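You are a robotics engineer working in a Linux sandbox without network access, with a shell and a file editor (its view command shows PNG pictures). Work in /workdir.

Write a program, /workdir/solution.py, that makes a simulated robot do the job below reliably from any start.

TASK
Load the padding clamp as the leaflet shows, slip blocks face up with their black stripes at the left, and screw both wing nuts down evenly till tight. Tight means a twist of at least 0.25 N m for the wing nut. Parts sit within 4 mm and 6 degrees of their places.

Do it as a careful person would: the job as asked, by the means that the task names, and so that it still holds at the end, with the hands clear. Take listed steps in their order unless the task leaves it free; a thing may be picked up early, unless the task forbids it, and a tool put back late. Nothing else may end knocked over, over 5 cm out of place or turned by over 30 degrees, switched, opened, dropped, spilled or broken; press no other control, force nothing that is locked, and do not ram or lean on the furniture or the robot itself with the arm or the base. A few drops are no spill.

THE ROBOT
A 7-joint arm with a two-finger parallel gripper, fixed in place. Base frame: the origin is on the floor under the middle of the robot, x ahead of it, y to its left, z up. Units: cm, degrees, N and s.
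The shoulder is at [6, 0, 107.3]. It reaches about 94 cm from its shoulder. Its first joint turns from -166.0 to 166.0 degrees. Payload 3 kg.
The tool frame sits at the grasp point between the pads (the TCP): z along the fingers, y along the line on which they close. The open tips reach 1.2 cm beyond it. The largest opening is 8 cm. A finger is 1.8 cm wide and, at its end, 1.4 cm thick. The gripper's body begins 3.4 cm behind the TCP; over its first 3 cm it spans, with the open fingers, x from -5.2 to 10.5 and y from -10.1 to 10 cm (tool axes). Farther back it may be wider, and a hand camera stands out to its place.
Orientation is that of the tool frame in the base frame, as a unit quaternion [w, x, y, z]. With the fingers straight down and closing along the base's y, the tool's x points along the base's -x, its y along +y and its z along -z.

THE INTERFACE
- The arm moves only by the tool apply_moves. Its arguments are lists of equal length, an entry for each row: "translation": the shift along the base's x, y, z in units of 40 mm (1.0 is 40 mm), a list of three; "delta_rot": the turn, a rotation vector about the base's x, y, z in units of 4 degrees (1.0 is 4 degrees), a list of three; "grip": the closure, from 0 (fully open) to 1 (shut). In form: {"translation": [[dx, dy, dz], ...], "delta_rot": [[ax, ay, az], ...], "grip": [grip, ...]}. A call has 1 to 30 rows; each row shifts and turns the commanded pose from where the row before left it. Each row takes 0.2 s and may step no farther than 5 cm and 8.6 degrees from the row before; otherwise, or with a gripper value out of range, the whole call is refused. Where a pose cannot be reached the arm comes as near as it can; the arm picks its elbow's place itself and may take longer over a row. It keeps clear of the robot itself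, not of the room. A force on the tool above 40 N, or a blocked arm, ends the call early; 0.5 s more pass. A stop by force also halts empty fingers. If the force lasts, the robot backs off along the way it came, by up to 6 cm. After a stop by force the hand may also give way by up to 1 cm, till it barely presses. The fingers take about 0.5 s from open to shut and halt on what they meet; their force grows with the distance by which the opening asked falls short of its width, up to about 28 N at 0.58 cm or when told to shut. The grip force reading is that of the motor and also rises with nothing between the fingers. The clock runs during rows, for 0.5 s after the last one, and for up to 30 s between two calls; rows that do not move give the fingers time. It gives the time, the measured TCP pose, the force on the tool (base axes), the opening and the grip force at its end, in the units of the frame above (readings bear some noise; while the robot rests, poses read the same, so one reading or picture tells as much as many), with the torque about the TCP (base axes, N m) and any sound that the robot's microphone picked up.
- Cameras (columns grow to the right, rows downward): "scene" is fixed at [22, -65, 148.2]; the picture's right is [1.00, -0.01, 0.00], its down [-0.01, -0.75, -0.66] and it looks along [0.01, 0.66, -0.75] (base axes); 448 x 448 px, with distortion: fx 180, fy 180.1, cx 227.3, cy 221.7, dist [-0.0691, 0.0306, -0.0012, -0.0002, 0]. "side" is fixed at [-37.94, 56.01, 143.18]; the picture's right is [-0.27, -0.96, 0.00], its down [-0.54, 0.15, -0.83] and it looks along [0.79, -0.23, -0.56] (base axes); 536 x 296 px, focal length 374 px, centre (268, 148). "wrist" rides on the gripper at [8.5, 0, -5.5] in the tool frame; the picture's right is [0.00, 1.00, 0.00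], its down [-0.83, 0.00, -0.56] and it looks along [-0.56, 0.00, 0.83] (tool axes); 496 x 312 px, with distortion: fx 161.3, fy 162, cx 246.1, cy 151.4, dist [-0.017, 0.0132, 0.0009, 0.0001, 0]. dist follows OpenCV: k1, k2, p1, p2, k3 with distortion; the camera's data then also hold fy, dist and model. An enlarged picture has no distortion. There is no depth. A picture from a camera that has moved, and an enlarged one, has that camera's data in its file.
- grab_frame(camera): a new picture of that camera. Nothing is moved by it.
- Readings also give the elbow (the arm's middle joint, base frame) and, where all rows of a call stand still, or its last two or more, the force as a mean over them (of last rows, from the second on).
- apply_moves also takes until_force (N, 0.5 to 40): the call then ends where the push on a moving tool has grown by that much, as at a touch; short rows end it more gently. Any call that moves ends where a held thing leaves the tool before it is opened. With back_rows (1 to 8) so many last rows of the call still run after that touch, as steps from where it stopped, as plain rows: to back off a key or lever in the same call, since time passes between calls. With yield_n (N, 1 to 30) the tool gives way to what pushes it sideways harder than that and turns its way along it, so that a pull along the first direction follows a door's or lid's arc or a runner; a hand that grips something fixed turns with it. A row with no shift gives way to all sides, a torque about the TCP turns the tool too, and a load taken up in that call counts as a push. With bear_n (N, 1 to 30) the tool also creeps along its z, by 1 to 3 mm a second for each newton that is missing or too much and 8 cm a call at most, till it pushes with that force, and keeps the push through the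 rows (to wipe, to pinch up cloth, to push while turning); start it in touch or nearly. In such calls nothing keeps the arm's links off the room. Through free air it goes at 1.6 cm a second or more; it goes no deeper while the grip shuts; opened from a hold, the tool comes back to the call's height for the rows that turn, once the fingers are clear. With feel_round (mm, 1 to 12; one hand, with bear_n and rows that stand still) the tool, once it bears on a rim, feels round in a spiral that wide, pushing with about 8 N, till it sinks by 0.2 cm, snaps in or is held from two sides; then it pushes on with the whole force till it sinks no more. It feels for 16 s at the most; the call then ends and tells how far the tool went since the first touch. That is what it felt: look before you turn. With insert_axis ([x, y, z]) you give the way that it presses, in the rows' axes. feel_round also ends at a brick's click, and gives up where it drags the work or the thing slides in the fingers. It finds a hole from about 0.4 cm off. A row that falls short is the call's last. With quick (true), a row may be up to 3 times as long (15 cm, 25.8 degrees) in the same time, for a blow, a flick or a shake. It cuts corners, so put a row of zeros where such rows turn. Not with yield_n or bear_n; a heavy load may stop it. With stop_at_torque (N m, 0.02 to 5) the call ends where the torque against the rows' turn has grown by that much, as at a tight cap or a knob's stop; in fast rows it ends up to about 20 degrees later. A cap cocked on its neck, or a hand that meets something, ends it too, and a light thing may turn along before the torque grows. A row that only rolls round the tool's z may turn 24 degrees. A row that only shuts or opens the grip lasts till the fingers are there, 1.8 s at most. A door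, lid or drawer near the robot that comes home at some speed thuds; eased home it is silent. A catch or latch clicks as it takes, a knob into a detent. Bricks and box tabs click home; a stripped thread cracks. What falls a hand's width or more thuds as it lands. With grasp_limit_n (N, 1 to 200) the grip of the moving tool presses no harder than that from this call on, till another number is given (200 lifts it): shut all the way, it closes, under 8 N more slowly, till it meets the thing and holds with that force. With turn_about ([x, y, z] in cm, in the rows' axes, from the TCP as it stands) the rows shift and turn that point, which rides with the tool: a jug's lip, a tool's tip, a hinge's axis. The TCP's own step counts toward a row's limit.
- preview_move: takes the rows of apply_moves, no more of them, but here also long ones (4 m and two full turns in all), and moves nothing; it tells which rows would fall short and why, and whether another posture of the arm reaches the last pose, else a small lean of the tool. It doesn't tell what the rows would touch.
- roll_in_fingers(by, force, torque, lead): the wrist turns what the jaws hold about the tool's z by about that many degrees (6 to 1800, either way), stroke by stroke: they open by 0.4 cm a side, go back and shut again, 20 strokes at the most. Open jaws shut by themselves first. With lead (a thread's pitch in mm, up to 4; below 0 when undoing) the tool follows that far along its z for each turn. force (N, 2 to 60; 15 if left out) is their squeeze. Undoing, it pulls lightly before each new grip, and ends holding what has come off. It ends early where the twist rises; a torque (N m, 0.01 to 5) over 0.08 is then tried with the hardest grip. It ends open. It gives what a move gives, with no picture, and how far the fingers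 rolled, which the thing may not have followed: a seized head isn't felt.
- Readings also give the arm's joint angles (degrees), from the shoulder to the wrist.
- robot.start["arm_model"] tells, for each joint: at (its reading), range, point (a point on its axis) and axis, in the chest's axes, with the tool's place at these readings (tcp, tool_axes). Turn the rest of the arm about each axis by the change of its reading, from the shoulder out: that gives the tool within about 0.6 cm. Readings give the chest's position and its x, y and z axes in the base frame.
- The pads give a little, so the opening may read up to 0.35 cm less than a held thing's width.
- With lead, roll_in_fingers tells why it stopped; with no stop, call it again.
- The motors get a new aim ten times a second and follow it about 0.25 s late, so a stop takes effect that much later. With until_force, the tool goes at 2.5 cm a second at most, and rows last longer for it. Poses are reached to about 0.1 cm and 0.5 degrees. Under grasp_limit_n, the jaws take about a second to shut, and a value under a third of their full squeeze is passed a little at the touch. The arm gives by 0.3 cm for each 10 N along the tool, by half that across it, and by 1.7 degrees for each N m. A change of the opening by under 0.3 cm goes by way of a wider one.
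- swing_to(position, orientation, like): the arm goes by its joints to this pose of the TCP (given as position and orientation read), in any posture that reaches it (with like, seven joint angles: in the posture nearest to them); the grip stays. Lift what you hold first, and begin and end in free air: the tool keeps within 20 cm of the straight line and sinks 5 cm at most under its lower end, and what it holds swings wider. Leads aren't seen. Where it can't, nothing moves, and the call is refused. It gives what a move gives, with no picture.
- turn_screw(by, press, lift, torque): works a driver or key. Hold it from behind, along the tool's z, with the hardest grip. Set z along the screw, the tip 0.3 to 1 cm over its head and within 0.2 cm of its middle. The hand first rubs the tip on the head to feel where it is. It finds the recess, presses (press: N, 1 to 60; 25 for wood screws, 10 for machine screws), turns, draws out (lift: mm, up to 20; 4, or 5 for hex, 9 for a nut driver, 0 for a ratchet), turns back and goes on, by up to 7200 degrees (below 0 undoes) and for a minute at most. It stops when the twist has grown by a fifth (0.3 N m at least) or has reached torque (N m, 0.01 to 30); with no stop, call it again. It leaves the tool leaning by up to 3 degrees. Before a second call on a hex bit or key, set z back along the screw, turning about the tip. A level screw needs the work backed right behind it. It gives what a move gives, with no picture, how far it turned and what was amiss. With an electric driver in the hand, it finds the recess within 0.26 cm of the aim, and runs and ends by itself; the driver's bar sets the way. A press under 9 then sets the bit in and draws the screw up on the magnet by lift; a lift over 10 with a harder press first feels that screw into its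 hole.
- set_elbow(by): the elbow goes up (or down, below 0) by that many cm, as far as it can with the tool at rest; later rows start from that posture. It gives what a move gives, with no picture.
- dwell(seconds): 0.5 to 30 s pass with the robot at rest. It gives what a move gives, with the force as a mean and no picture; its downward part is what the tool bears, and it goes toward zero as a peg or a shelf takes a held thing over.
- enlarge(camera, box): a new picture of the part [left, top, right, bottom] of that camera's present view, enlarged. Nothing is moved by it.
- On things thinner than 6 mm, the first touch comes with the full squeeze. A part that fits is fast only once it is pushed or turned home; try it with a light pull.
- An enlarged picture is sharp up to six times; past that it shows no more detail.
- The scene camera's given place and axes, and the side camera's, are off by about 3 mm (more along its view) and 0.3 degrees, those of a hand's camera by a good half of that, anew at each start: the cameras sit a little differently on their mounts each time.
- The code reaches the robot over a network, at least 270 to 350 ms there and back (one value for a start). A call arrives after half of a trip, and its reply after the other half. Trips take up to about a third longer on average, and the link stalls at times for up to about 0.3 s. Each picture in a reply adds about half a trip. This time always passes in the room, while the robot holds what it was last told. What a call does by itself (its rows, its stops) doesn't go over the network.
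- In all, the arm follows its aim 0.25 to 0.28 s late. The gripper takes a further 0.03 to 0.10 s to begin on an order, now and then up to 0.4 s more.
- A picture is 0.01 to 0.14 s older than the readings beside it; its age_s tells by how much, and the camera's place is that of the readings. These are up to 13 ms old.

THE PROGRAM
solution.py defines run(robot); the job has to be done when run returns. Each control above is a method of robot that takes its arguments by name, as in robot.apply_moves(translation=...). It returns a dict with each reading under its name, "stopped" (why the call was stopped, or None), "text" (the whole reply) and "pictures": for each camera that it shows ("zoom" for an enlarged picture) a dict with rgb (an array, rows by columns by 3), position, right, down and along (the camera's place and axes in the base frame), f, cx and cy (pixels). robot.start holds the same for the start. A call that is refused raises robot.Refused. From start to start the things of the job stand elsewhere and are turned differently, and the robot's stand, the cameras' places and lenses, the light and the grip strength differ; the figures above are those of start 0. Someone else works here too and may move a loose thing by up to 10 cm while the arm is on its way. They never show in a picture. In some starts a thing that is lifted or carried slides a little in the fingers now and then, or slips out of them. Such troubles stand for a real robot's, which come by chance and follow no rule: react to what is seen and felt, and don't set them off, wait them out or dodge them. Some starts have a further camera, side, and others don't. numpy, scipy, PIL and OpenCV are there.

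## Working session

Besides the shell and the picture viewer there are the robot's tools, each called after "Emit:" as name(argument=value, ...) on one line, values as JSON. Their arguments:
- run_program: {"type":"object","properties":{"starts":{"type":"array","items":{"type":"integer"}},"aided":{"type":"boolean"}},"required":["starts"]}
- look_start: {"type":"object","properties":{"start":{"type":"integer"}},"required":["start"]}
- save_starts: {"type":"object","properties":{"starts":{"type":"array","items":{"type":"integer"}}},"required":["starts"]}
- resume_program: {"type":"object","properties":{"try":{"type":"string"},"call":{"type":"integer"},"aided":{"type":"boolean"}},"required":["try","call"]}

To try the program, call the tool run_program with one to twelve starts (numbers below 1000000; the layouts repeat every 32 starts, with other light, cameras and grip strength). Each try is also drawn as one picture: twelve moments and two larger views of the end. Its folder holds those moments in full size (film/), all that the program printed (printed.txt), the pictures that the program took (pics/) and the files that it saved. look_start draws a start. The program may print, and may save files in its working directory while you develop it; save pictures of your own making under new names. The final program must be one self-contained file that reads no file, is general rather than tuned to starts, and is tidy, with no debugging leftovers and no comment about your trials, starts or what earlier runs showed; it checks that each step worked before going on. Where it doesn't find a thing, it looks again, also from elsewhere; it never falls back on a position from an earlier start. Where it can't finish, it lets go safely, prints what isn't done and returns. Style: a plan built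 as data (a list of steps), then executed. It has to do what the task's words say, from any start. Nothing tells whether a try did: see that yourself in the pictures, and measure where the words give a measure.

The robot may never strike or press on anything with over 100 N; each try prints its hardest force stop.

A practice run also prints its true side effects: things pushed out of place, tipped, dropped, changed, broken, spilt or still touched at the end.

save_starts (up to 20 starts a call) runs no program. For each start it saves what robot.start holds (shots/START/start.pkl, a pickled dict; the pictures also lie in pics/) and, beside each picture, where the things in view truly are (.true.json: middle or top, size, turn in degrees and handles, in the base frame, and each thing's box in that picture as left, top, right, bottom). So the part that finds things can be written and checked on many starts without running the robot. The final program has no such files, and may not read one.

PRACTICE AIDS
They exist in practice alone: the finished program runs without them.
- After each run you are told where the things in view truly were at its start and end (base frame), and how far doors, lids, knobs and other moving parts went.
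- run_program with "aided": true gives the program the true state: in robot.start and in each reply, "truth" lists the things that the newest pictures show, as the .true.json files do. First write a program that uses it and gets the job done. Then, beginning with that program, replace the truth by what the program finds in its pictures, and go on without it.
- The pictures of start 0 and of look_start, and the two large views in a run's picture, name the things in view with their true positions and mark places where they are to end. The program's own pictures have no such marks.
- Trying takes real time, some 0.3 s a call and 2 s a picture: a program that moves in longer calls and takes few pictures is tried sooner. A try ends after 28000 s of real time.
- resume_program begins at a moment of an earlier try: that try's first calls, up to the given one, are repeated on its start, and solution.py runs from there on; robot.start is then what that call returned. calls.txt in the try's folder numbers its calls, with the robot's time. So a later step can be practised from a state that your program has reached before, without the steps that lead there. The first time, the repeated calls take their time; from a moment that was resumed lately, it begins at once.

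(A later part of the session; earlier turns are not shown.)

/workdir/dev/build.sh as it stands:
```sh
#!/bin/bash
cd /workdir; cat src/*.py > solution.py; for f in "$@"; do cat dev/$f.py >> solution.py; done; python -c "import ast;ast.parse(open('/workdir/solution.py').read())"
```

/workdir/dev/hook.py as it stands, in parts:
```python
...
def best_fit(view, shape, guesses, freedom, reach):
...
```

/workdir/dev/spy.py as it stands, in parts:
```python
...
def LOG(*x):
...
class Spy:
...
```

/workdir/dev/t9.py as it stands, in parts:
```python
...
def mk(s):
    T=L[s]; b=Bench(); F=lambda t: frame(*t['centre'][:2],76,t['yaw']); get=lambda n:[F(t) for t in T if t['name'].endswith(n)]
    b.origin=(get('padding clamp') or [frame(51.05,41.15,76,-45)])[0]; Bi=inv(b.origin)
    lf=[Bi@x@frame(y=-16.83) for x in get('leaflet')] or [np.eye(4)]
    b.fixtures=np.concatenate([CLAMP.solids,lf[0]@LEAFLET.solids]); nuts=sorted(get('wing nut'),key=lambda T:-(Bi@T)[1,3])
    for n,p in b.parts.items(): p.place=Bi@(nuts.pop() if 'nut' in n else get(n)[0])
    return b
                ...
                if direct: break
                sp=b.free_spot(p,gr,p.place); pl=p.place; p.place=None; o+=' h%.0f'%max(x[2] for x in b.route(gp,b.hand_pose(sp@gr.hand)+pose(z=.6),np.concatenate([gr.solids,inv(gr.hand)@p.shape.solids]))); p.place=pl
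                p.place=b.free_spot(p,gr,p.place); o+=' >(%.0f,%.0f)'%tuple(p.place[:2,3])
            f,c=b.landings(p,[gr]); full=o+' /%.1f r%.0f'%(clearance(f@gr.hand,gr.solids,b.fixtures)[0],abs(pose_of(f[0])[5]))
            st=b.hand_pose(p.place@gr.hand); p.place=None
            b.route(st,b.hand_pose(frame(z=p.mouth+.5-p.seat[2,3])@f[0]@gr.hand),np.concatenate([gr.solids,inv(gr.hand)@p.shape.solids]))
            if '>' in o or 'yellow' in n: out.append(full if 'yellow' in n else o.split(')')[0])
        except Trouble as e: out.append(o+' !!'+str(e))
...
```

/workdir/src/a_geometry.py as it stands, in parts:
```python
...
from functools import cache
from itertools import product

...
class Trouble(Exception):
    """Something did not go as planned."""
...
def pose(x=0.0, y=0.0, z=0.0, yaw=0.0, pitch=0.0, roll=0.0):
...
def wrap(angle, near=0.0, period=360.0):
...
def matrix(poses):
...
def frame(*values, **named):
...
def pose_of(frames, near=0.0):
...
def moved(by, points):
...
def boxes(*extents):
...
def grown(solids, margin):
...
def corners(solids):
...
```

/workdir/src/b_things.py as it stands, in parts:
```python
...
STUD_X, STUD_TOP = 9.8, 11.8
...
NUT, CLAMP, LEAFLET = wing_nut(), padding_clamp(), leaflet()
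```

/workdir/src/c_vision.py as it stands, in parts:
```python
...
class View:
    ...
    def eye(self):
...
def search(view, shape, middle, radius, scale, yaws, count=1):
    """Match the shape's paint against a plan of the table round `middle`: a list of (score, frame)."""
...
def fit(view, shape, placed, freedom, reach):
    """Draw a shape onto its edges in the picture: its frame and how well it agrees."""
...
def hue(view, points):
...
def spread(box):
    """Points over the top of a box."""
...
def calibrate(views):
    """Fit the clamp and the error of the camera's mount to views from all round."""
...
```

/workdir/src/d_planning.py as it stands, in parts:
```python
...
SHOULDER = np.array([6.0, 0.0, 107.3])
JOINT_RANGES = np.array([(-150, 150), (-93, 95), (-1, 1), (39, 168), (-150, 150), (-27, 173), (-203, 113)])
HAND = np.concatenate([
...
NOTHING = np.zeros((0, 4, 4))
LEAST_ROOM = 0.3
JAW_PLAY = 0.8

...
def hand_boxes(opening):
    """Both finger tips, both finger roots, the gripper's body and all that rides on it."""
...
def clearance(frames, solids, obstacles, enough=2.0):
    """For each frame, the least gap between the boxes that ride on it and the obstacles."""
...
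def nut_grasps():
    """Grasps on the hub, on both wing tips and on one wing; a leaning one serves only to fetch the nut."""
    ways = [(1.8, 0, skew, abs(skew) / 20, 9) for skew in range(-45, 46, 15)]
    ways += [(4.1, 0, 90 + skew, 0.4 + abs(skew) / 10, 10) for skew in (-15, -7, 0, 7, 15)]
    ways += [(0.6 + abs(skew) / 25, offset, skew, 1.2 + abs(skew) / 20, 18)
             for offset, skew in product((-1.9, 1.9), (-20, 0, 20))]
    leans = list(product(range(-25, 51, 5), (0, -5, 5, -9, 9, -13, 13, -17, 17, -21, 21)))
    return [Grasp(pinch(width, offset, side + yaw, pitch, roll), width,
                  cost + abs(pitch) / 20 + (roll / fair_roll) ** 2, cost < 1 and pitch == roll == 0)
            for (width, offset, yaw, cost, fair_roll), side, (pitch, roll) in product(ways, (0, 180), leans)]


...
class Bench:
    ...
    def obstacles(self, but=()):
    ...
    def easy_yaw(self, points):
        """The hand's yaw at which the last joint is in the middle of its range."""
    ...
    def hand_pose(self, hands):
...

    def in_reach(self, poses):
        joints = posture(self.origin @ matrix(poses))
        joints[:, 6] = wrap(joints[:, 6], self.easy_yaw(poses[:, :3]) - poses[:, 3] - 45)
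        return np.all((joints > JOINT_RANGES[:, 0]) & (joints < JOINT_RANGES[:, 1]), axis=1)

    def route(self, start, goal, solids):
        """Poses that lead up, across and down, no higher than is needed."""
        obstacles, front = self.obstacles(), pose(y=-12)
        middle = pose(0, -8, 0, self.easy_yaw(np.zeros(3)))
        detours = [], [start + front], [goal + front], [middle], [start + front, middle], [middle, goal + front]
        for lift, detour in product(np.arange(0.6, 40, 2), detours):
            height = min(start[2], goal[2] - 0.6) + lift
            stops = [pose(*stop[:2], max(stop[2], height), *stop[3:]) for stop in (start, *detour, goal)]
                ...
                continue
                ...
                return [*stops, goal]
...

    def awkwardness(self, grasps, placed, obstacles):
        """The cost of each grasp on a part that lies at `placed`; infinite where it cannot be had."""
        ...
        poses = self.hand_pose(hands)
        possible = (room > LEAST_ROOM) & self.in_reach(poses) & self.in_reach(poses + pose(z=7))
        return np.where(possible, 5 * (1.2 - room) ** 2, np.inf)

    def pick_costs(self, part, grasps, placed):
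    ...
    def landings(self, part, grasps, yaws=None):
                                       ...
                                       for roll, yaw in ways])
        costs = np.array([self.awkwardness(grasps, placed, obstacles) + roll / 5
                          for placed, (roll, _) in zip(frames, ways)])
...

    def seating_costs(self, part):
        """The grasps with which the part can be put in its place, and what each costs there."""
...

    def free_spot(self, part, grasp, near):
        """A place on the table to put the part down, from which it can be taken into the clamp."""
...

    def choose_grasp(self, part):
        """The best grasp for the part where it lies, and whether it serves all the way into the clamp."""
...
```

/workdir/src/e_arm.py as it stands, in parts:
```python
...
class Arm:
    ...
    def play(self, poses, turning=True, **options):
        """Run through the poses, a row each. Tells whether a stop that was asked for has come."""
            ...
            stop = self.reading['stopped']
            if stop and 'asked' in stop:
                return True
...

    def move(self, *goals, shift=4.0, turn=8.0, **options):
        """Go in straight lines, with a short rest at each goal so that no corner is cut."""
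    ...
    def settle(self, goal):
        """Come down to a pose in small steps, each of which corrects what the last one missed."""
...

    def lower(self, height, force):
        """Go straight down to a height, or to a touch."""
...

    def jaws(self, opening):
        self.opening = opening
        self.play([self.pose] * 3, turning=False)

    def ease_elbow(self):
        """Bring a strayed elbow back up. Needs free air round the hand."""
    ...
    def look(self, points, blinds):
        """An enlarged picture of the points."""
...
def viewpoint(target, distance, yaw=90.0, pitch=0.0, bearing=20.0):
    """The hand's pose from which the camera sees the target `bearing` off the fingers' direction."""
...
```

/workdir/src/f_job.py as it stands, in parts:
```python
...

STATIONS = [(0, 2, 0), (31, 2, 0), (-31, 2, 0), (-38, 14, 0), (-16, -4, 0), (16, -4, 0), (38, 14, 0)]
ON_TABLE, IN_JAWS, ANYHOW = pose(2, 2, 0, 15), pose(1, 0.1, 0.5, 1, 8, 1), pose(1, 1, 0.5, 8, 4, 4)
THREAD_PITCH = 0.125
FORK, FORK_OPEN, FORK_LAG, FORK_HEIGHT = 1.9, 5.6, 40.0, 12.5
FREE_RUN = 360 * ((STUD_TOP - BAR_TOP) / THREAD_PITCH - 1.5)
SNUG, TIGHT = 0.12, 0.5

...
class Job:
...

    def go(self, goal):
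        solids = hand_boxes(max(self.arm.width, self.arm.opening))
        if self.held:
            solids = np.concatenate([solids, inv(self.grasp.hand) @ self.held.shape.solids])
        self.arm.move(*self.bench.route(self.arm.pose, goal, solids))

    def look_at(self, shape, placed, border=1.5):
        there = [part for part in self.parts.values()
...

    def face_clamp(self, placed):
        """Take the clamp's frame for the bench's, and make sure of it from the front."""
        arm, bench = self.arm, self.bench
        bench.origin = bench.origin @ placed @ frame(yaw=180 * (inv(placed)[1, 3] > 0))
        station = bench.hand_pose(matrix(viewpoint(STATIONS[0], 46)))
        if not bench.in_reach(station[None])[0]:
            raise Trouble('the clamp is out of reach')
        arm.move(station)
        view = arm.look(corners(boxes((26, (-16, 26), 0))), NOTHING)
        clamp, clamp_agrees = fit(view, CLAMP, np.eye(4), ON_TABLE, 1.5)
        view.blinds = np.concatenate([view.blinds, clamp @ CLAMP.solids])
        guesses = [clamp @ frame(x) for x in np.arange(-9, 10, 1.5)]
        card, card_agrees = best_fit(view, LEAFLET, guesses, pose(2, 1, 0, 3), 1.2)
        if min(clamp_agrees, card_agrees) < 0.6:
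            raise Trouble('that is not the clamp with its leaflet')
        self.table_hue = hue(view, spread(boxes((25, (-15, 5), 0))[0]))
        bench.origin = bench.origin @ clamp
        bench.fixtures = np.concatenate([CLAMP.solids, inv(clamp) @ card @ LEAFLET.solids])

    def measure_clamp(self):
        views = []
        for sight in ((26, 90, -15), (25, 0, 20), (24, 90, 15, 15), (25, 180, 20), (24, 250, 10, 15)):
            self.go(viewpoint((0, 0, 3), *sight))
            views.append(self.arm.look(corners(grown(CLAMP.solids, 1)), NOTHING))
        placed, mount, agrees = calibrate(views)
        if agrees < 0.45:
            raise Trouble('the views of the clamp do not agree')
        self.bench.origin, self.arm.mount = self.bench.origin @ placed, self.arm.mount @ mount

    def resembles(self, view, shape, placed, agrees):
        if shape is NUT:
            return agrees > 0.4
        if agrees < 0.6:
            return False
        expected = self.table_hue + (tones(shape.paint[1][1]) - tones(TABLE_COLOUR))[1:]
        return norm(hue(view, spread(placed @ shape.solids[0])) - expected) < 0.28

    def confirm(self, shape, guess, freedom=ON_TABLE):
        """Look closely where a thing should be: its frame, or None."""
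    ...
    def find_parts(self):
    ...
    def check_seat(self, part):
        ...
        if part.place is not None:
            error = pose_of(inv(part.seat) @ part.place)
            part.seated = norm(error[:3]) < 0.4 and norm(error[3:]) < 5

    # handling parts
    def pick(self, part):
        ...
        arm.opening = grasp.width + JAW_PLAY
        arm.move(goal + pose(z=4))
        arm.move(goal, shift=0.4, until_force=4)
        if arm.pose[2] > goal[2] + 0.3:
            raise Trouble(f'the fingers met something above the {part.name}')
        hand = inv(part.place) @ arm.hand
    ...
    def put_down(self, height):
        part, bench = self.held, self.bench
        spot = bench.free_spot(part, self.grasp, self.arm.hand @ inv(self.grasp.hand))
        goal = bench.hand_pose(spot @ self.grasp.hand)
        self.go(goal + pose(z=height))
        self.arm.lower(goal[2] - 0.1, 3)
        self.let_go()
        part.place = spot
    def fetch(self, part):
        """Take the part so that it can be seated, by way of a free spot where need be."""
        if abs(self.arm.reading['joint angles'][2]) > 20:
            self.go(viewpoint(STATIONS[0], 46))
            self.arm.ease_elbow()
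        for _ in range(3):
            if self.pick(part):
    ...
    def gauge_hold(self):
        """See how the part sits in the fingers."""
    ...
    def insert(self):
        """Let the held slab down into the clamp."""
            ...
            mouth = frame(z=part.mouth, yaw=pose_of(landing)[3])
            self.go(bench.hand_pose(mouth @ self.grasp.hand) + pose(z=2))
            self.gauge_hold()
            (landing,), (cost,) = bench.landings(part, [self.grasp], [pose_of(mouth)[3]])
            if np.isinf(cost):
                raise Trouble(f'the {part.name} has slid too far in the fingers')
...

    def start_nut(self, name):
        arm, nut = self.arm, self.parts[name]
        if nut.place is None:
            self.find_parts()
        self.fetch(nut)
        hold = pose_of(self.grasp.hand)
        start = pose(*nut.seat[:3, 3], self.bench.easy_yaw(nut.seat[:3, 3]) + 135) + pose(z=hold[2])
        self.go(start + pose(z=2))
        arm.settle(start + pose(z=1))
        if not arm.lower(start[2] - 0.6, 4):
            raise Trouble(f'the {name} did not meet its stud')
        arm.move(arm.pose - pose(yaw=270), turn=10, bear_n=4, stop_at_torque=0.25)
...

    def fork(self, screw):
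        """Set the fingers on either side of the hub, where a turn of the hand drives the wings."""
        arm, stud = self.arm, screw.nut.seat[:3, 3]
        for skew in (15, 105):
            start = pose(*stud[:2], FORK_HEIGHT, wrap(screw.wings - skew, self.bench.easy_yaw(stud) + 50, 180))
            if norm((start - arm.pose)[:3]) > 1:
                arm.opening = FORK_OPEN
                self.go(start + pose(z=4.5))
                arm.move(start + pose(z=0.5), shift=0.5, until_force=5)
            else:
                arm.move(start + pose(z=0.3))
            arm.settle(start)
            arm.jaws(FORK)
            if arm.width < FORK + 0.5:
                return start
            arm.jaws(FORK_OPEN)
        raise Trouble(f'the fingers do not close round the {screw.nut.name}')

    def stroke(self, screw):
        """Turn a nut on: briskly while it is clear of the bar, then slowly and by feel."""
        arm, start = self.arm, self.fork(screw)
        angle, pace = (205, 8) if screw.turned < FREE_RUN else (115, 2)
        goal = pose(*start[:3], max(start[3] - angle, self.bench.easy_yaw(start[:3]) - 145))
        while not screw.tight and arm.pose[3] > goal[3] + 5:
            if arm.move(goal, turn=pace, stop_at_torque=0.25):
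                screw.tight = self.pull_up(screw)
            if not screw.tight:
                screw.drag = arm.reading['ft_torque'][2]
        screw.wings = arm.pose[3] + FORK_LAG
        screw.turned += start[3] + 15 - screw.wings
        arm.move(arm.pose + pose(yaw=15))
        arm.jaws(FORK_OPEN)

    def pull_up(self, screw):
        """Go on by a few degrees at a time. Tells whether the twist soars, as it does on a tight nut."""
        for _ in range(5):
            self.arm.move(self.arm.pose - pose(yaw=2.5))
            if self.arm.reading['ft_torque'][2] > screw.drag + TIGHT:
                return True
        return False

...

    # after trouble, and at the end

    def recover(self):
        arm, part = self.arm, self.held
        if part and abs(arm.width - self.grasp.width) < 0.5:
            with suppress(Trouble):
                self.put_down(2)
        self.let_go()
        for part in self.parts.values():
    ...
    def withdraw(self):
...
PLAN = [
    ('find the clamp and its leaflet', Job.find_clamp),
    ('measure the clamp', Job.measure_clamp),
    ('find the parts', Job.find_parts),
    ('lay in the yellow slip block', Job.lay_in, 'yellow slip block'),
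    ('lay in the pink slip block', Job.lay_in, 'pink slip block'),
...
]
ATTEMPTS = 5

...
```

```bash
cd /workdir && python - <<'E'
p='src/d_planning.py'; s=open(p).read()
s=s.replace("product((-1.9, 1.9), (-20, 0, 20))","product((-1.9, 1.9), (-45, -20, 0, 20, 45))").replace("(0, -5, 5, -9, 9, -13, 13, -17, 17, -21, 21)","[0, *range(-25, -4, 4), *range(5, 26, 4)]")
s=s.replace('''        obstacles, front = self.obstacles(), pose(y=-12)
        middle = pose(0, -8, 0, self.easy_yaw(np.zeros(3)))
        detours = [], [start + front], [goal + front], [middle], [start + front, middle], [middle, goal + front]
''','''        obstacles, middle = self.obstacles(), pose(0, -8, 0, self.easy_yaw(np.zeros(3)))
        out, home = (end + pose(2 * np.sign(end[0]), -12) for end in (start, goal))
        detours = [], [out], [home], [middle], [out, middle], [middle, home]
''')
s=s.replace("def awkwardness(self, grasps, placed, obstacles):","def awkwardness(self, grasps, placed, obstacles, least_room=0.3):").replace("room > LEAST_ROOM","room > least_room").replace("LEAST_ROOM = 0.3\n","").replace("self.awkwardness(grasps, placed, obstacles) + roll","self.awkwardness(grasps, placed, obstacles, 0.1) + roll")
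a=s.index("    def free_spot"); b=s.index("    def choose_grasp")
s=s[:a]+'''    def free_spots(self, part, grasp, near):
        """Places on the table, the nearest first, to put the part down and take it anew for the clamp."""
        grasps, costs = self.seating_costs(part)
        spots = matrix([pose(side * x, y, 0, pose_of(near)[3] + yaw) for side, x, y, yaw
                        in product((-1, 1), range(22, 41, 3), range(-11, 9, 3), range(0, 360, 30))])
        rim = spots[:, :3, :3] @ corners(part.shape.solids).T + spots[:, :3, 3:]
        spots = spots[(rim[:, 1].min(1) > -14) & (np.abs(rim[:, 0]).max(1) < 45)]
        spots = spots[clearance(spots, part.shape.solids, self.obstacles([part])) > 1.5]
        for spot in sorted(spots, key=lambda spot: norm((spot - near) * [5, 5, 5, 1])):
            if (self.pick_costs(part, [grasp], spot)[0] < grasp.cost + 0.1
                    and min(self.pick_costs(part, grasps, spot) + costs) < 1.5):
                yield spot

'''+s[b:]
open(p,'w').write(s)

p='src/e_arm.py'; s=open(p).read()
s=s.replace("if stop and 'asked' in stop:","if stop and ('asked' in stop or (self.opening > 0 and 'left the tool' in stop)):")
s=s.replace('''    def lower(self''','''    def spin(self, yaw, pace, **options):
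        """Turn the upright hand on the spot."""
        return self.move(self.pose + pose(yaw=yaw - self.pose[3]), turn=pace, **options)

    def lower(self''')
s=s.replace("self.play([self.pose] * 3, turning=False)","self.play([self.pose] * 2, turning=False)")
open(p,'w').write(s)

p='src/f_job.py'; s=open(p).read()
s=s.replace('''    def go(self, goal):
        solids = hand_boxes(max(self.arm.width, self.arm.opening))
        if self.held:
            solids = np.concatenate([solids, inv(self.grasp.hand) @ self.held.shape.solids])
        self.arm.move(*self.bench.route(self.arm.pose, goal, solids))
''','''    def route(self, goal):
        solids = hand_boxes(max(self.arm.width, self.arm.opening))
        if self.held:
            solids = np.concatenate([solids, inv(self.grasp.hand) @ self.held.shape.solids])
        return self.bench.route(self.arm.pose, goal, solids)

    def go(self, goal):
        self.arm.move(*self.route(goal))
''')
s=s.replace('''        spot = bench.free_spot(part, self.grasp, self.arm.hand @ inv(self.grasp.hand))
        goal = bench.hand_pose(spot @ self.grasp.hand)
        self.go(goal + pose(z=height))
        self.arm.lower(goal[2] - 0.1, 3)
''','''        choices = []
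        for spot in islice(bench.free_spots(part, self.grasp, self.arm.hand @ inv(self.grasp.hand)), 15):
            with suppress(Trouble):
                choices.append((spot, self.route(bench.hand_pose(spot @ self.grasp.hand) + pose(z=height))))
        if not choices:
            raise Trouble(f'there is no room to put the {part.name} down')
        spot, route = min(choices, key=lambda choice: round(np.max(choice[1], axis=0)[2]))
        self.arm.move(*route, shift=2.5)
        self.arm.lower(route[-1][2] - height - 0.1, 3)
''')
s=s.replace('''            error = pose_of(inv(part.seat) @ part.place)
            part.seated = norm(error[:3]) < 0.4 and norm(error[3:]) < 5
''','''            part.seated = norm(moved(part.place - part.seat, corners(part.shape.solids)), axis=1).max() < 0.6
''').replace("pose(1, 1, 0.5, 8, 4, 4)","pose(1, 1, 0.5, 8, 3, 1)")
s=s.replace('''        arm, part = self.arm, self.held
        if part and abs(arm.width - self.grasp.width) < 0.5:
            with suppress(Trouble):
                self.put_down(2)
''','''        if self.held and abs(self.arm.width - self.grasp.width) < 0.5:
            with suppress(Trouble):
                return self.put_down(2)
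''')
s=s.replace('''    def start_nut(self, name):
        arm, nut = self.arm, self.parts[name]
        if nut.place is None:
            self.find_parts()
''','''    def start_nut(self, name):
        arm, nut = self.arm, self.parts[name]
        if nut.place is None:
            self.find_parts()
        for other in self.parts.values():
            if other.shape is NUT and not other.seated and other.place[1, 3] < nut.place[1, 3]:
                nut.place, other.place = other.place, nut.place
''')
s=s.replace("ATTEMPTS = 5","ATTEMPTS = 8")
s=s.replace("STATIONS = [(0, 2, 0), (31, 2, 0), (-31, 2, 0),","HOME = (0, 2, 0)\nSTATIONS = [(31, 2, 0), (-31, 2, 0), HOME,").replace("STATIONS[0]","HOME")
open(p,'w').write(s)
s=open('dev/t9.py').read()
a=s.index("                sp=b.free_spot"); b=s.index("            f,c=b.landings")
s=s[:a]+'''                pl=p.place; p.place=None; ch=[]
                for sp in islice(b.free_spots(p,gr,pl),15):
                    with suppress(Trouble): ch.append((round(max(x[2] for x in b.route(gp,b.hand_pose(sp@gr.hand)+pose(z=.6),np.concatenate([gr.solids,inv(gr.hand)@p.shape.solids])))),sp))
                if not ch: raise Trouble('no spot')
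                h,p.place=min(ch,key=lambda c:c[0]); o+=' h%d>(%.0f,%.0f)'%(h,*p.place[:2,3])
'''+s[b:]
s=s.replace("if '>' in o or 'yellow' in n: out.append(full if 'yellow' in n else o.split(')')[0])","if '>' in o and ('h2>' not in o or 'c0' in o or re.search('r-?\\\\d\\\\d',o)): out.append(o.split(')')[0])")
open('dev/t9.py','w').write(s)
p='src/a_geometry.py'; s=open(p).read(); s=s.replace("import product","import islice, product"); open(p,'w').write(s)
E
cd dev; python t9.py | grep -v '^[0-9]*  [0-9.]*s'; cat > x2.py <<'E'
def run(robot):
    r = Spy(robot); r.start = dict(r.dwell(seconds=.5), pictures=r.grab_frame(camera='wrist')['pictures']); j = Job(r); a = j.arm; b = j.bench
    b.origin = frame(47.52, 44.69, 76, -45)
    def nuts():
        a.look(corners(frame(*a.pose[:3]) @ boxes((4, 4, 4))), NOTHING); return [(t['centre'][2], t['yaw']) for t in r.truth if 'nut' in t['name']]
    def show(t): LOG(t, r.t, a.pose, a.reading['ft_torque'], a.width, a.reading['finger_force'], a.reading['wrist_force'], a.reading['joint angles'][2])
    show('start'); a.opening = 1.9; y = a.pose[3]
    a.jaws(5.6); show('open'); a.move(a.pose + pose(z=4.5))
    def rows(n, d):
        z = (b.origin @ a.hand)[:3, 2]; a.reading = r.apply_moves(translation=[[0, 0, 0]] * n, delta_rot=[(z * d / 4).tolist()] * n, grip=[.3] * n); show('roll %d' % d)
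    rows(6, 22); rows(12, -22); rows(12, 22); rows(6, -22)
    try: a.spin(y + 100, 20); show('spin')
    except r.Refused as e: LOG(e)
    a.move(pose(-9.8, 0, 17, 156)); a.settle(pose(-9.8, 0, 12.5, 156)); a.jaws(1.9); LOG(nuts())
    for k in range(22):
        a.move(a.pose - pose(yaw=2.5)); show('step')
        if k % 5 == 4: LOG(nuts())
    a.jaws(5.6)
E
./build.sh spy x2
```

```text
3 L o-0.0 p5 y-90 r-5 w4.1 c2.0 !!the hand finds no way 3.0s
5 Y o-1.6 p12 c1.1 h6>(-22,-2 2.8s
6 R o-0.0 p-0 y105 r13 w4.1 c1.0 h3>(-31,7 2.6s
7 Y o-3.1 p12 c0.8 h6>(-34,1 | R o0.0 p-5 y0 r5 w1.8 c1.4 !!the hand finds no way 2.2s
12 C o10.7 p12 c0.9 h2>(-22,-11 2.5s
16 R o0.0 p-5 y0 r9 w1.8 c1.5 !!the hand finds no way 1.6s
17 R o-1.6 p10 y-135 r21 w2.4 c1.5 h3>(-28,7 2.9s
18 R o0.1 p-20 y-165 r0 w1.8 c1.3 !!the hand finds no way 1.7s
24 R o-1.7 p-5 y-160 r21 w1.4 c1.2 h21>(-28,7 4.5s
25 C o-11.0 p28 c0.8 h2>(22,-8 | R o1.6 p10 y20 r17 w1.4 c1.1 h3>(-31,7 3.7s
28 R o2.0 p-5 y-180 r17 w0.6 c1.1 h3>(-28,7 2.4s
29 Y o-3.1 p12 c0.8 h2>(-34,-2 5.3s
30 R o-0.1 p10 y0 r5 w1.8 c1.0 h16>(-28,7 3.8s
```

Emit:
resume_program(try="026_start1", call=585, aided=true)

```text
start 1: the program ran to its end; ended at 1502 s after 42 calls; force stops 0; side effects: none; picture: runs/027_start1/film.png
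truly, at the start (base frame, cm): yellow slip block middle [28.4, 60.6, 76.8], turned -35.0 degrees; pink slip block middle [24.4, 50.7, 76.8], turned -33.0 degrees; white slip block middle [63.2, 14.3, 76.8], turned -65.0 degrees; green slip block middle [65.6, 25.4, 76.8], turned 138.0 degrees; plywood pressing board middle [80.3, 30.5, 76.8], turned -17.0 degrees; brown clamp bar middle [43.4, 30.9, 76.7], turned 145.0 degrees; wing nut middle [32.4, 68.1, 77.0], turned 46.0 degrees; wing nut middle [32.0, 75.9, 77.0], turned 60.0 degrees; padding clamp middle [47.5, 44.7, 81.9], turned -45.0 degrees; leaflet middle [59.4, 56.6, 89.3], turned -45.0 degrees
truly, at the end (base frame, cm): yellow slip block middle [41.4, 40.9, 78.3], turned -91.0 degrees; pink slip block middle [41.4, 40.9, 79.9], turned -91.0 degrees; white slip block middle [41.2, 41.0, 81.5], turned -91.0 degrees; green slip block middle [41.2, 40.9, 83.1], turned -90.0 degrees; plywood pressing board middle [41.4, 41.0, 84.7], turned -91.0 degrees; brown clamp bar middle [41.4, 41.0, 86.2], turned 89.0 degrees; wing nut middle [41.4, 50.7, 88.0], turned 107.0 degrees; wing nut middle [41.1, 31.1, 88.0], turned -155.0 degrees; padding clamp middle [41.3, 40.9, 81.9], turned -91.0 degrees; leaflet middle [59.4, 56.6, 89.3], turned -45.0 degrees; red wrapped booklet pack middle [70.0, 71.2, 87.9], turned 135.0 degrees; red wrapped booklet pack middle [70.1, 70.9, 91.3], turned 133.0 degrees; red wrapped booklet pack middle [70.0, 71.0, 84.5], turned 132.0 degrees; red wrapped booklet pack middle [70.4, 71.0, 94.7], turned 135.0 degrees; red wrapped booklet pack middle [70.3, 71.0, 81.1], turned 132.0 degrees; red wrapped booklet pack middle [70.3, 70.8, 98.1], turned 135.0 degrees
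```

```bash
cd /workdir; cat $(ls -d runs/*/ | tail -1)log.txt | tr -s ' '
```

```text
start 1440.4 [ -9.69 -0.01 12.46 164.84 -0.1 0.06] [-0.03, 0.04, -0.02] 1.93 0.1 [0.3, -0.7, 0.6] -45.3
open 1442.8 [ -9.69 -0.01 12.46 164.84 -0.1 0.06] [0.02, -0.01, -0.02] 5.61 0.0 [0.5, 0.5, -0.3] -45.3
roll 22 1446.3 [ -9.69 0.02 17.05 297.18 -0.05 -0.32] [0.0, 0.02, -0.04] 5.61 0.1 [0.1, -0.9, 0.5] -26.8
roll -22 1449.5 [-9.68 -0.09 16.96 32.37 0.27 0.32] [-0.01, -0.01, 0.04] 5.61 0.0 [0.0, -0.4, 0.4] -68.2
roll 22 1452.8 [ -9.72 0.04 17.04 297.18 0.43 -0.4 ] [-0.02, 0.0, -0.03] 5.61 0.0 [0.8, 1.1, 0.2] -26.3
roll -22 1454.8 [ -9.71 -0.04 16.99 164.33 -0.78 -0.21] [-0.01, -0.03, 0.03] 5.61 0.1 [0.4, 0.0, 0.2] -48.5
spin 1457.1 [ -9.7 0.03 16.95 265.35 -0.75 -0.28] [0.0, -0.02, 0.0] 5.61 0.1 [-0.5, -0.3, 0.0] -31.1
[(88.0, 153.0), (88.0, -109.0)]
step 1468.2 [ -9.8 -0.03 12.51 154.54 -0.19 0.13] [-0.04, -0.09, 0.75] 2.08 11.1 [-0.1, 0.2, -0.2] -46.1
step 1470.0 [ -9.82 -0.04 12.51 152.66 -0.28 0.2 ] [-0.06, -0.2, 1.09] 2.18 18.4 [-0.6, -0.3, 0.5] -46.2
step 1471.8 [ -9.83 -0.04 12.51 151.17 -0.18 0.14] [-0.11, -0.36, 1.61] 2.25 25.0 [0.3, -1.2, -0.1] -46.3
step 1473.0 [ -9.84 -0.01 12.5 149.54 -0.27 0.21] [-0.13, -0.33, 2.1] 2.36 28.7 [-0.6, 0.0, 0.5] -46.5
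step 1474.8 [ -9.84 0.12 12.53 146.7 -0.32 -0.03] [0.04, 0.16, 2.04] 2.45 39.6 [6.4, 2.0, 0.2] -46.8
[(88.0, 151.0), (88.0, -111.0)]
step 1476.5 [ -9.72 0.18 12.52 144.33 -0.22 -0.26] [0.06, 0.15, 1.86] 2.45 40.4 [8.2, 2.8, -0.8] -47.1
step 1477.8 [ -9.52 0.21 12.52 140.19 -0.41 0.06] [0.08, 0.15, 1.3] 2.37 37.4 [8.6, 1.4, -0.1] -48.7
step 1479.0 [ -9.45 0.23 12.53 137.92 -0.32 -0.17] [0.18, 0.3, 1.33] 2.37 37.2 [9.3, -2.3, -0.5] -48.9
step 1480.7 [ -9.31 0.17 12.54 135. -0.24 -0.08] [-0.03, -0.06, 1.12] 2.3 23.8 [11.4, -3.2, -0.1] -49.4
step 1482.0 [ -9.34 0.18 12.54 133.38 -0.25 -0.24] [0.0, 0.08, 1.61] 2.4 27.1 [11.7, -3.2, -0.9] -49.6
[(88.0, 137.0), (88.0, -125.0)]
step 1484.2 [ -9.32 0.2 12.55 130.7 -0.09 -0.24] [0.11, 0.13, 1.62] 2.46 39.4 [11.8, -4.1, 0.1] -49.9
step 1485.5 [ -9.22 0.2 12.53 128.35 -0.01 -0.16] [0.01, 0.01, 1.71] 2.45 39.9 [11.5, -4.4, -0.3] -50.2
step 1486.8 [ -9.16 0.2 12.53 125.92 0.07 -0.09] [-0.01, -0.06, 1.7] 2.43 40.1 [11.9, -4.8, 0.4] -50.4
step 1488.0 [ -9.08 0.18 12.54 123.07 0.22 -0.27] [-0.03, -0.08, 1.46] 2.4 38.4 [12.7, -9.2, -0.1] -50.8
step 1489.3 [ -9.04 0.07 12.56 120.62 0.21 -0.27] [-0.21, -0.19, 1.52] 2.38 38.6 [14.1, -8.5, 0.1] -52.3
[(88.0, 123.0), (88.0, -138.0)]
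step 1491.0 [ -8.98 0.08 12.55 118.17 -0.12 -0.23] [-0.08, -0.07, 1.49] 2.37 37.8 [12.5, -10.4, 1.1] -52.5
step 1492.3 [ -8.99 0.08 12.56 115.46 0.13 -0.19] [0.03, 0.0, 1.44] 2.4 37.6 [12.5, -12.5, -0.2] -52.8
step 1493.5 [ -8.92 0.04 12.54 112.82 0.03 -0.25] [0.06, 0.04, 1.37] 2.33 35.7 [12.1, -13.6, 1.3] -53.1
step 1495.3 [ -8.93 0.02 12.56 110.51 -0.13 -0.22] [-0.07, -0.11, 1.51] 2.39 26.3 [11.8, -11.4, 0.0] -53.3
step 1497.1 [ -8.94 0.03 12.56 107.93 -0.02 -0.41] [-0.06, -0.06, 1.49] 2.44 33.5 [11.4, -11.7, 0.6] -53.7
[(88.0, 111.0), (88.0, -150.0)]
step 1498.8 [ -8.91 0.06 12.55 105.51 -0.08 -0.31] [-0.09, -0.03, 1.58] 2.48 35.0 [11.7, -14.2, 2.8] -53.9
step 1500.0 [ -8.93 0.02 12.57 102.9 -0.09 -0.31] [-0.22, -0.17, 1.58] 2.48 34.7 [11.3, -15.0, 0.7] -54.2
```

```bash
cd /workdir && python - <<'E'
p='src/d_planning.py'; s=open(p).read()
s=s.replace("def in_reach(self, poses):","def in_reach(self, poses, spare=0.0):")
s=s.replace("(joints > JOINT_RANGES[:, 0]) & (joints < JOINT_RANGES[:, 1])","(joints > JOINT_RANGES[:, 0] + spare) & (joints < JOINT_RANGES[:, 1] - spare)")
s=s.replace("[(-150, 150), (-93, 95), (-1, 1), (39, 168), (-150, 150), (-27, 173), (-203, 113)]","[(-155, 155), (-97, 97), (-155, 155), (32, 171), (-155, 155), (-30, 176), (-206, 116)]")
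s=s.replace("self.in_reach(poses) & self.in_reach(poses + pose(z=7))","self.in_reach(poses, 7) & self.in_reach(poses + pose(z=7), 7)")
open(p,'w').write(s)

p='src/f_job.py'; s=open(p).read()
a=s.index("    def face_clamp"); b=s.index("    def resembles")
s=s[:a]+'''    def face_clamp(self, placed):
        """Take the clamp's frame for the bench's, and make sure of it from the front."""
        arm, bench = self.arm, self.bench
        bench.origin = bench.origin @ placed @ frame(yaw=180 * (inv(placed)[1, 3] > 0))
        station = bench.hand_pose(matrix(viewpoint(HOME, 46)))
        if not bench.in_reach(station[None])[0]:
            raise Trouble('the clamp is out of reach')
        arm.move(station)
        view = arm.look(corners(boxes((26, (-16, 26), 0))), NOTHING)
        clamp, clamp_agrees = fit(view, CLAMP, np.eye(4), ON_TABLE, 1.5)
        view.blinds = np.concatenate([view.blinds, clamp @ CLAMP.solids])
        guesses = [clamp @ frame(x) for x in np.arange(-9, 10, 1.5)]
        card, card_agrees = best_fit(view, LEAFLET, guesses, pose(2, 1, 0, 3), 1.2)
        if min(clamp_agrees, card_agrees) < 0.6:
            raise Trouble('that is not the clamp with its leaflet')
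        self.table_hue = hue(view, spread(boxes((25, (-15, 5), 0))[0]))
        bench.origin = bench.origin @ clamp
        bench.fixtures = np.concatenate([CLAMP.solids, inv(clamp) @ card @ LEAFLET.solids])

    def measure_clamp(self):
        views = []
        for sight in ((26, 90, -15), (25, 0, 20), (24, 90, 15, 15), (25, 180, 20), (24, 250, 10, 15)):
            self.go(viewpoint((0, 0, 3), *sight))
            views.append(self.arm.look(corners(grown(CLAMP.solids, 1)), NOTHING))
        placed, mount, agrees = calibrate(views)
        if agrees < 0.45:
            raise Trouble('the views of the clamp do not agree')
        self.bench.origin, self.arm.mount = self.bench.origin @ placed, self.arm.mount @ mount

    def check_clamp(self):
        """See that the clamp still stands where it was measured."""
        load = [part.place @ part.shape.solids for part in self.parts.values() if part.place is not None]
        if self.held:
            load.append(self.arm.hand @ inv(self.grasp.hand) @ self.held.shape.solids)
        view = self.arm.look(corners(grown(CLAMP.solids, 1)), np.concatenate(load))
        placed, agrees = best_fit(view, CLAMP, [np.eye(4)], pose(0.3, 0.3, 0, 1), 0.6)

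'''+s[b:]
s=s.replace("            self.gauge_hold()\n","            self.gauge_hold()\n            self.check_clamp()\n")
s=s.replace("self.go(bench.hand_pose(mouth @ self.grasp.hand) + pose(z=2))","self.go(bench.hand_pose(mouth @ self.grasp.hand) + pose(z=STUD_TOP + 1.7 - part.mouth))")
s=s.replace('''        self.go(start + pose(z=2))
''','''        self.go(start + pose(z=2))
        self.check_clamp()
        self.confirm(NUT, arm.hand @ inv(self.grasp.hand), pose(0.3, 0.3, 0.5, 10, 8, 8))
''')
s=s.replace('''        if abs(self.arm.reading['joint angles'][2]) > 20:
            self.go(viewpoint(HOME, 46))
            self.arm.ease_elbow()
        for''','''        self.mind_elbow(20)
        for''')
s=s.replace('''    def look_at(''','''    def mind_elbow(self, limit):
        if abs(self.arm.reading['joint angles'][2]) > limit:
            self.withdraw()
            self.arm.ease_elbow()

    def look_at(''')
s=s.replace('''        arm.move(goal + pose(z=4))
        arm.move(goal, shift=0.4, until_force=4)
''','''        arm.move(goal + pose(z=4))
        if not arm.move(goal + pose(z=0.5), shift=0.5, until_force=4):
            arm.move(goal, shift=0.25, until_force=4)
''')
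a=s.index("    def fork"); b=s.index("    # after trouble")
s=s[:a]+'''    def fork(self, screw):
        """Set the fingers on either side of the hub, where a turn of the hand drives the wings."""
        arm, stud = self.arm, screw.nut.seat[:3, 3]
        arm.opening = FORK_OPEN
        if norm(arm.pose[:3] - [*stud[:2], FORK_HEIGHT]) > 1:
            self.mind_elbow(60)
            above = pose(*stud[:2], FORK_HEIGHT + 4, arm.pose[3])
            self.go(above)
            if arm.move(above - pose(z=3.7), shift=0.5, until_force=5):
                raise Trouble(f'the fingers met something beside the {screw.nut.name}')
        for skew in (15, 105):
            start = pose(*stud[:2], FORK_HEIGHT, wrap(screw.wings - skew, self.bench.easy_yaw(stud) + 50, 180))
            arm.spin(start[3], 20)
            arm.move(start + pose(z=0.15 * (abs(arm.pose[2] - FORK_HEIGHT) < 0.1)))
            arm.jaws(FORK)
            if arm.width < FORK + 0.5:
                return start
            arm.jaws(FORK_OPEN)
        raise Trouble(f'the fingers do not close round the {screw.nut.name}')

    def stroke(self, screw):
        """Turn a nut on: briskly while it is clear of the bar, then slowly and by feel."""
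        arm, start = self.arm, self.fork(screw)
        angle, pace = (205, 12) if screw.turned < FREE_RUN else (205, 3) if screw.drag < SNUG else (115, 2)
        goal = max(start[3] - angle, self.bench.easy_yaw(start[:3]) - 145)
        while not screw.tight and arm.pose[3] > goal + 5:
            if arm.spin(goal, pace, stop_at_torque=0.2):
                screw.tight = self.pull_up(screw)
                goal, pace = max(goal, arm.pose[3] - 60), 2
            if not screw.tight:
                screw.drag = arm.reading['ft_torque'][2]
        screw.wings = arm.pose[3] + FORK_LAG
        screw.turned += start[3] + 15 - screw.wings
        arm.jaws(FORK_OPEN)

    def pull_up(self, screw):
        """Go on by small steps. Tells whether the twist soars, as it does on a tight nut."""
        for _ in range(6):
            self.arm.spin(self.arm.pose[3] - 2, 2.5)
            if self.arm.reading['ft_torque'][2] > min(screw.drag + TIGHT, MOST_TWIST):
                return True
        return False

    def screw_down(self):
        """Always turn the nut that is behind, till both are tight."""
        while loose := [screw for screw in self.screws.values() if not screw.tight]:
            screw = min(loose, key=lambda screw: (max(screw.drag, SNUG),
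                                                  screw.turned - 30 * np.sign(screw.nut.seat[0, 3] * self.arm.pose[0])))
            if screw.turned > 2 * FREE_RUN:
                raise Trouble(f'the {screw.nut.name} does not get tight')
            self.stroke(screw)

'''+s[b:]
s=s.replace("SNUG, TIGHT = 0.12, 0.5","SNUG, TIGHT, MOST_TWIST = 0.14, 0.45, 1.15")
open(p,'w').write(s)
s=open('dev/t9.py').read(); s=s.replace("key=lambda T:-(Bi@T)[1,3])","key=lambda T:-(Bi@T)[1,3])"); open('dev/t9.py','w').write(s)
E
cd dev; python t9.py 3 7 16 18 24 30 17 22; cat > short.py <<'E'
del PLAN[-2]
def _leaf(job):
    job.go(viewpoint((0, 15, 12), 42, 90, -28)); job.arm.look(corners(LEAFLET.solids[:1]), NOTHING)
PLAN.insert(1, ('leaf', _leaf))
E
cat >> hook.py <<'E'
def print(*a):
    LOG('PRINT', *a)
    if not a[0].startswith('Trouble'): __builtins__['print'](a[0][:300]) if isinstance(__builtins__, dict) else __builtins__.print(a[0][:300])
E
./build.sh spy hook short
```

```text
3  3.6s
7 Y o-3.1 p12 c0.8 h6>(-34,1 4.6s
16 R o1.9 p-0 y0 r13 w0.6 c2.0 h2>(-28,7 2.8s
18 R o0.1 p-20 y-165 r0 w1.8 c1.3 h18>(-28,7 4.5s
24 R o-1.7 p-5 y-160 r21 w1.4 c1.2 h21>(-28,7 5.2s
30 R o-0.1 p10 y0 r5 w1.8 c1.0 h16>(-28,7 3.8s
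17 R o-1.5 p5 y-135 r25 w2.4 c2.0 h3>(-28,7 3.4s
22  3.0s
```

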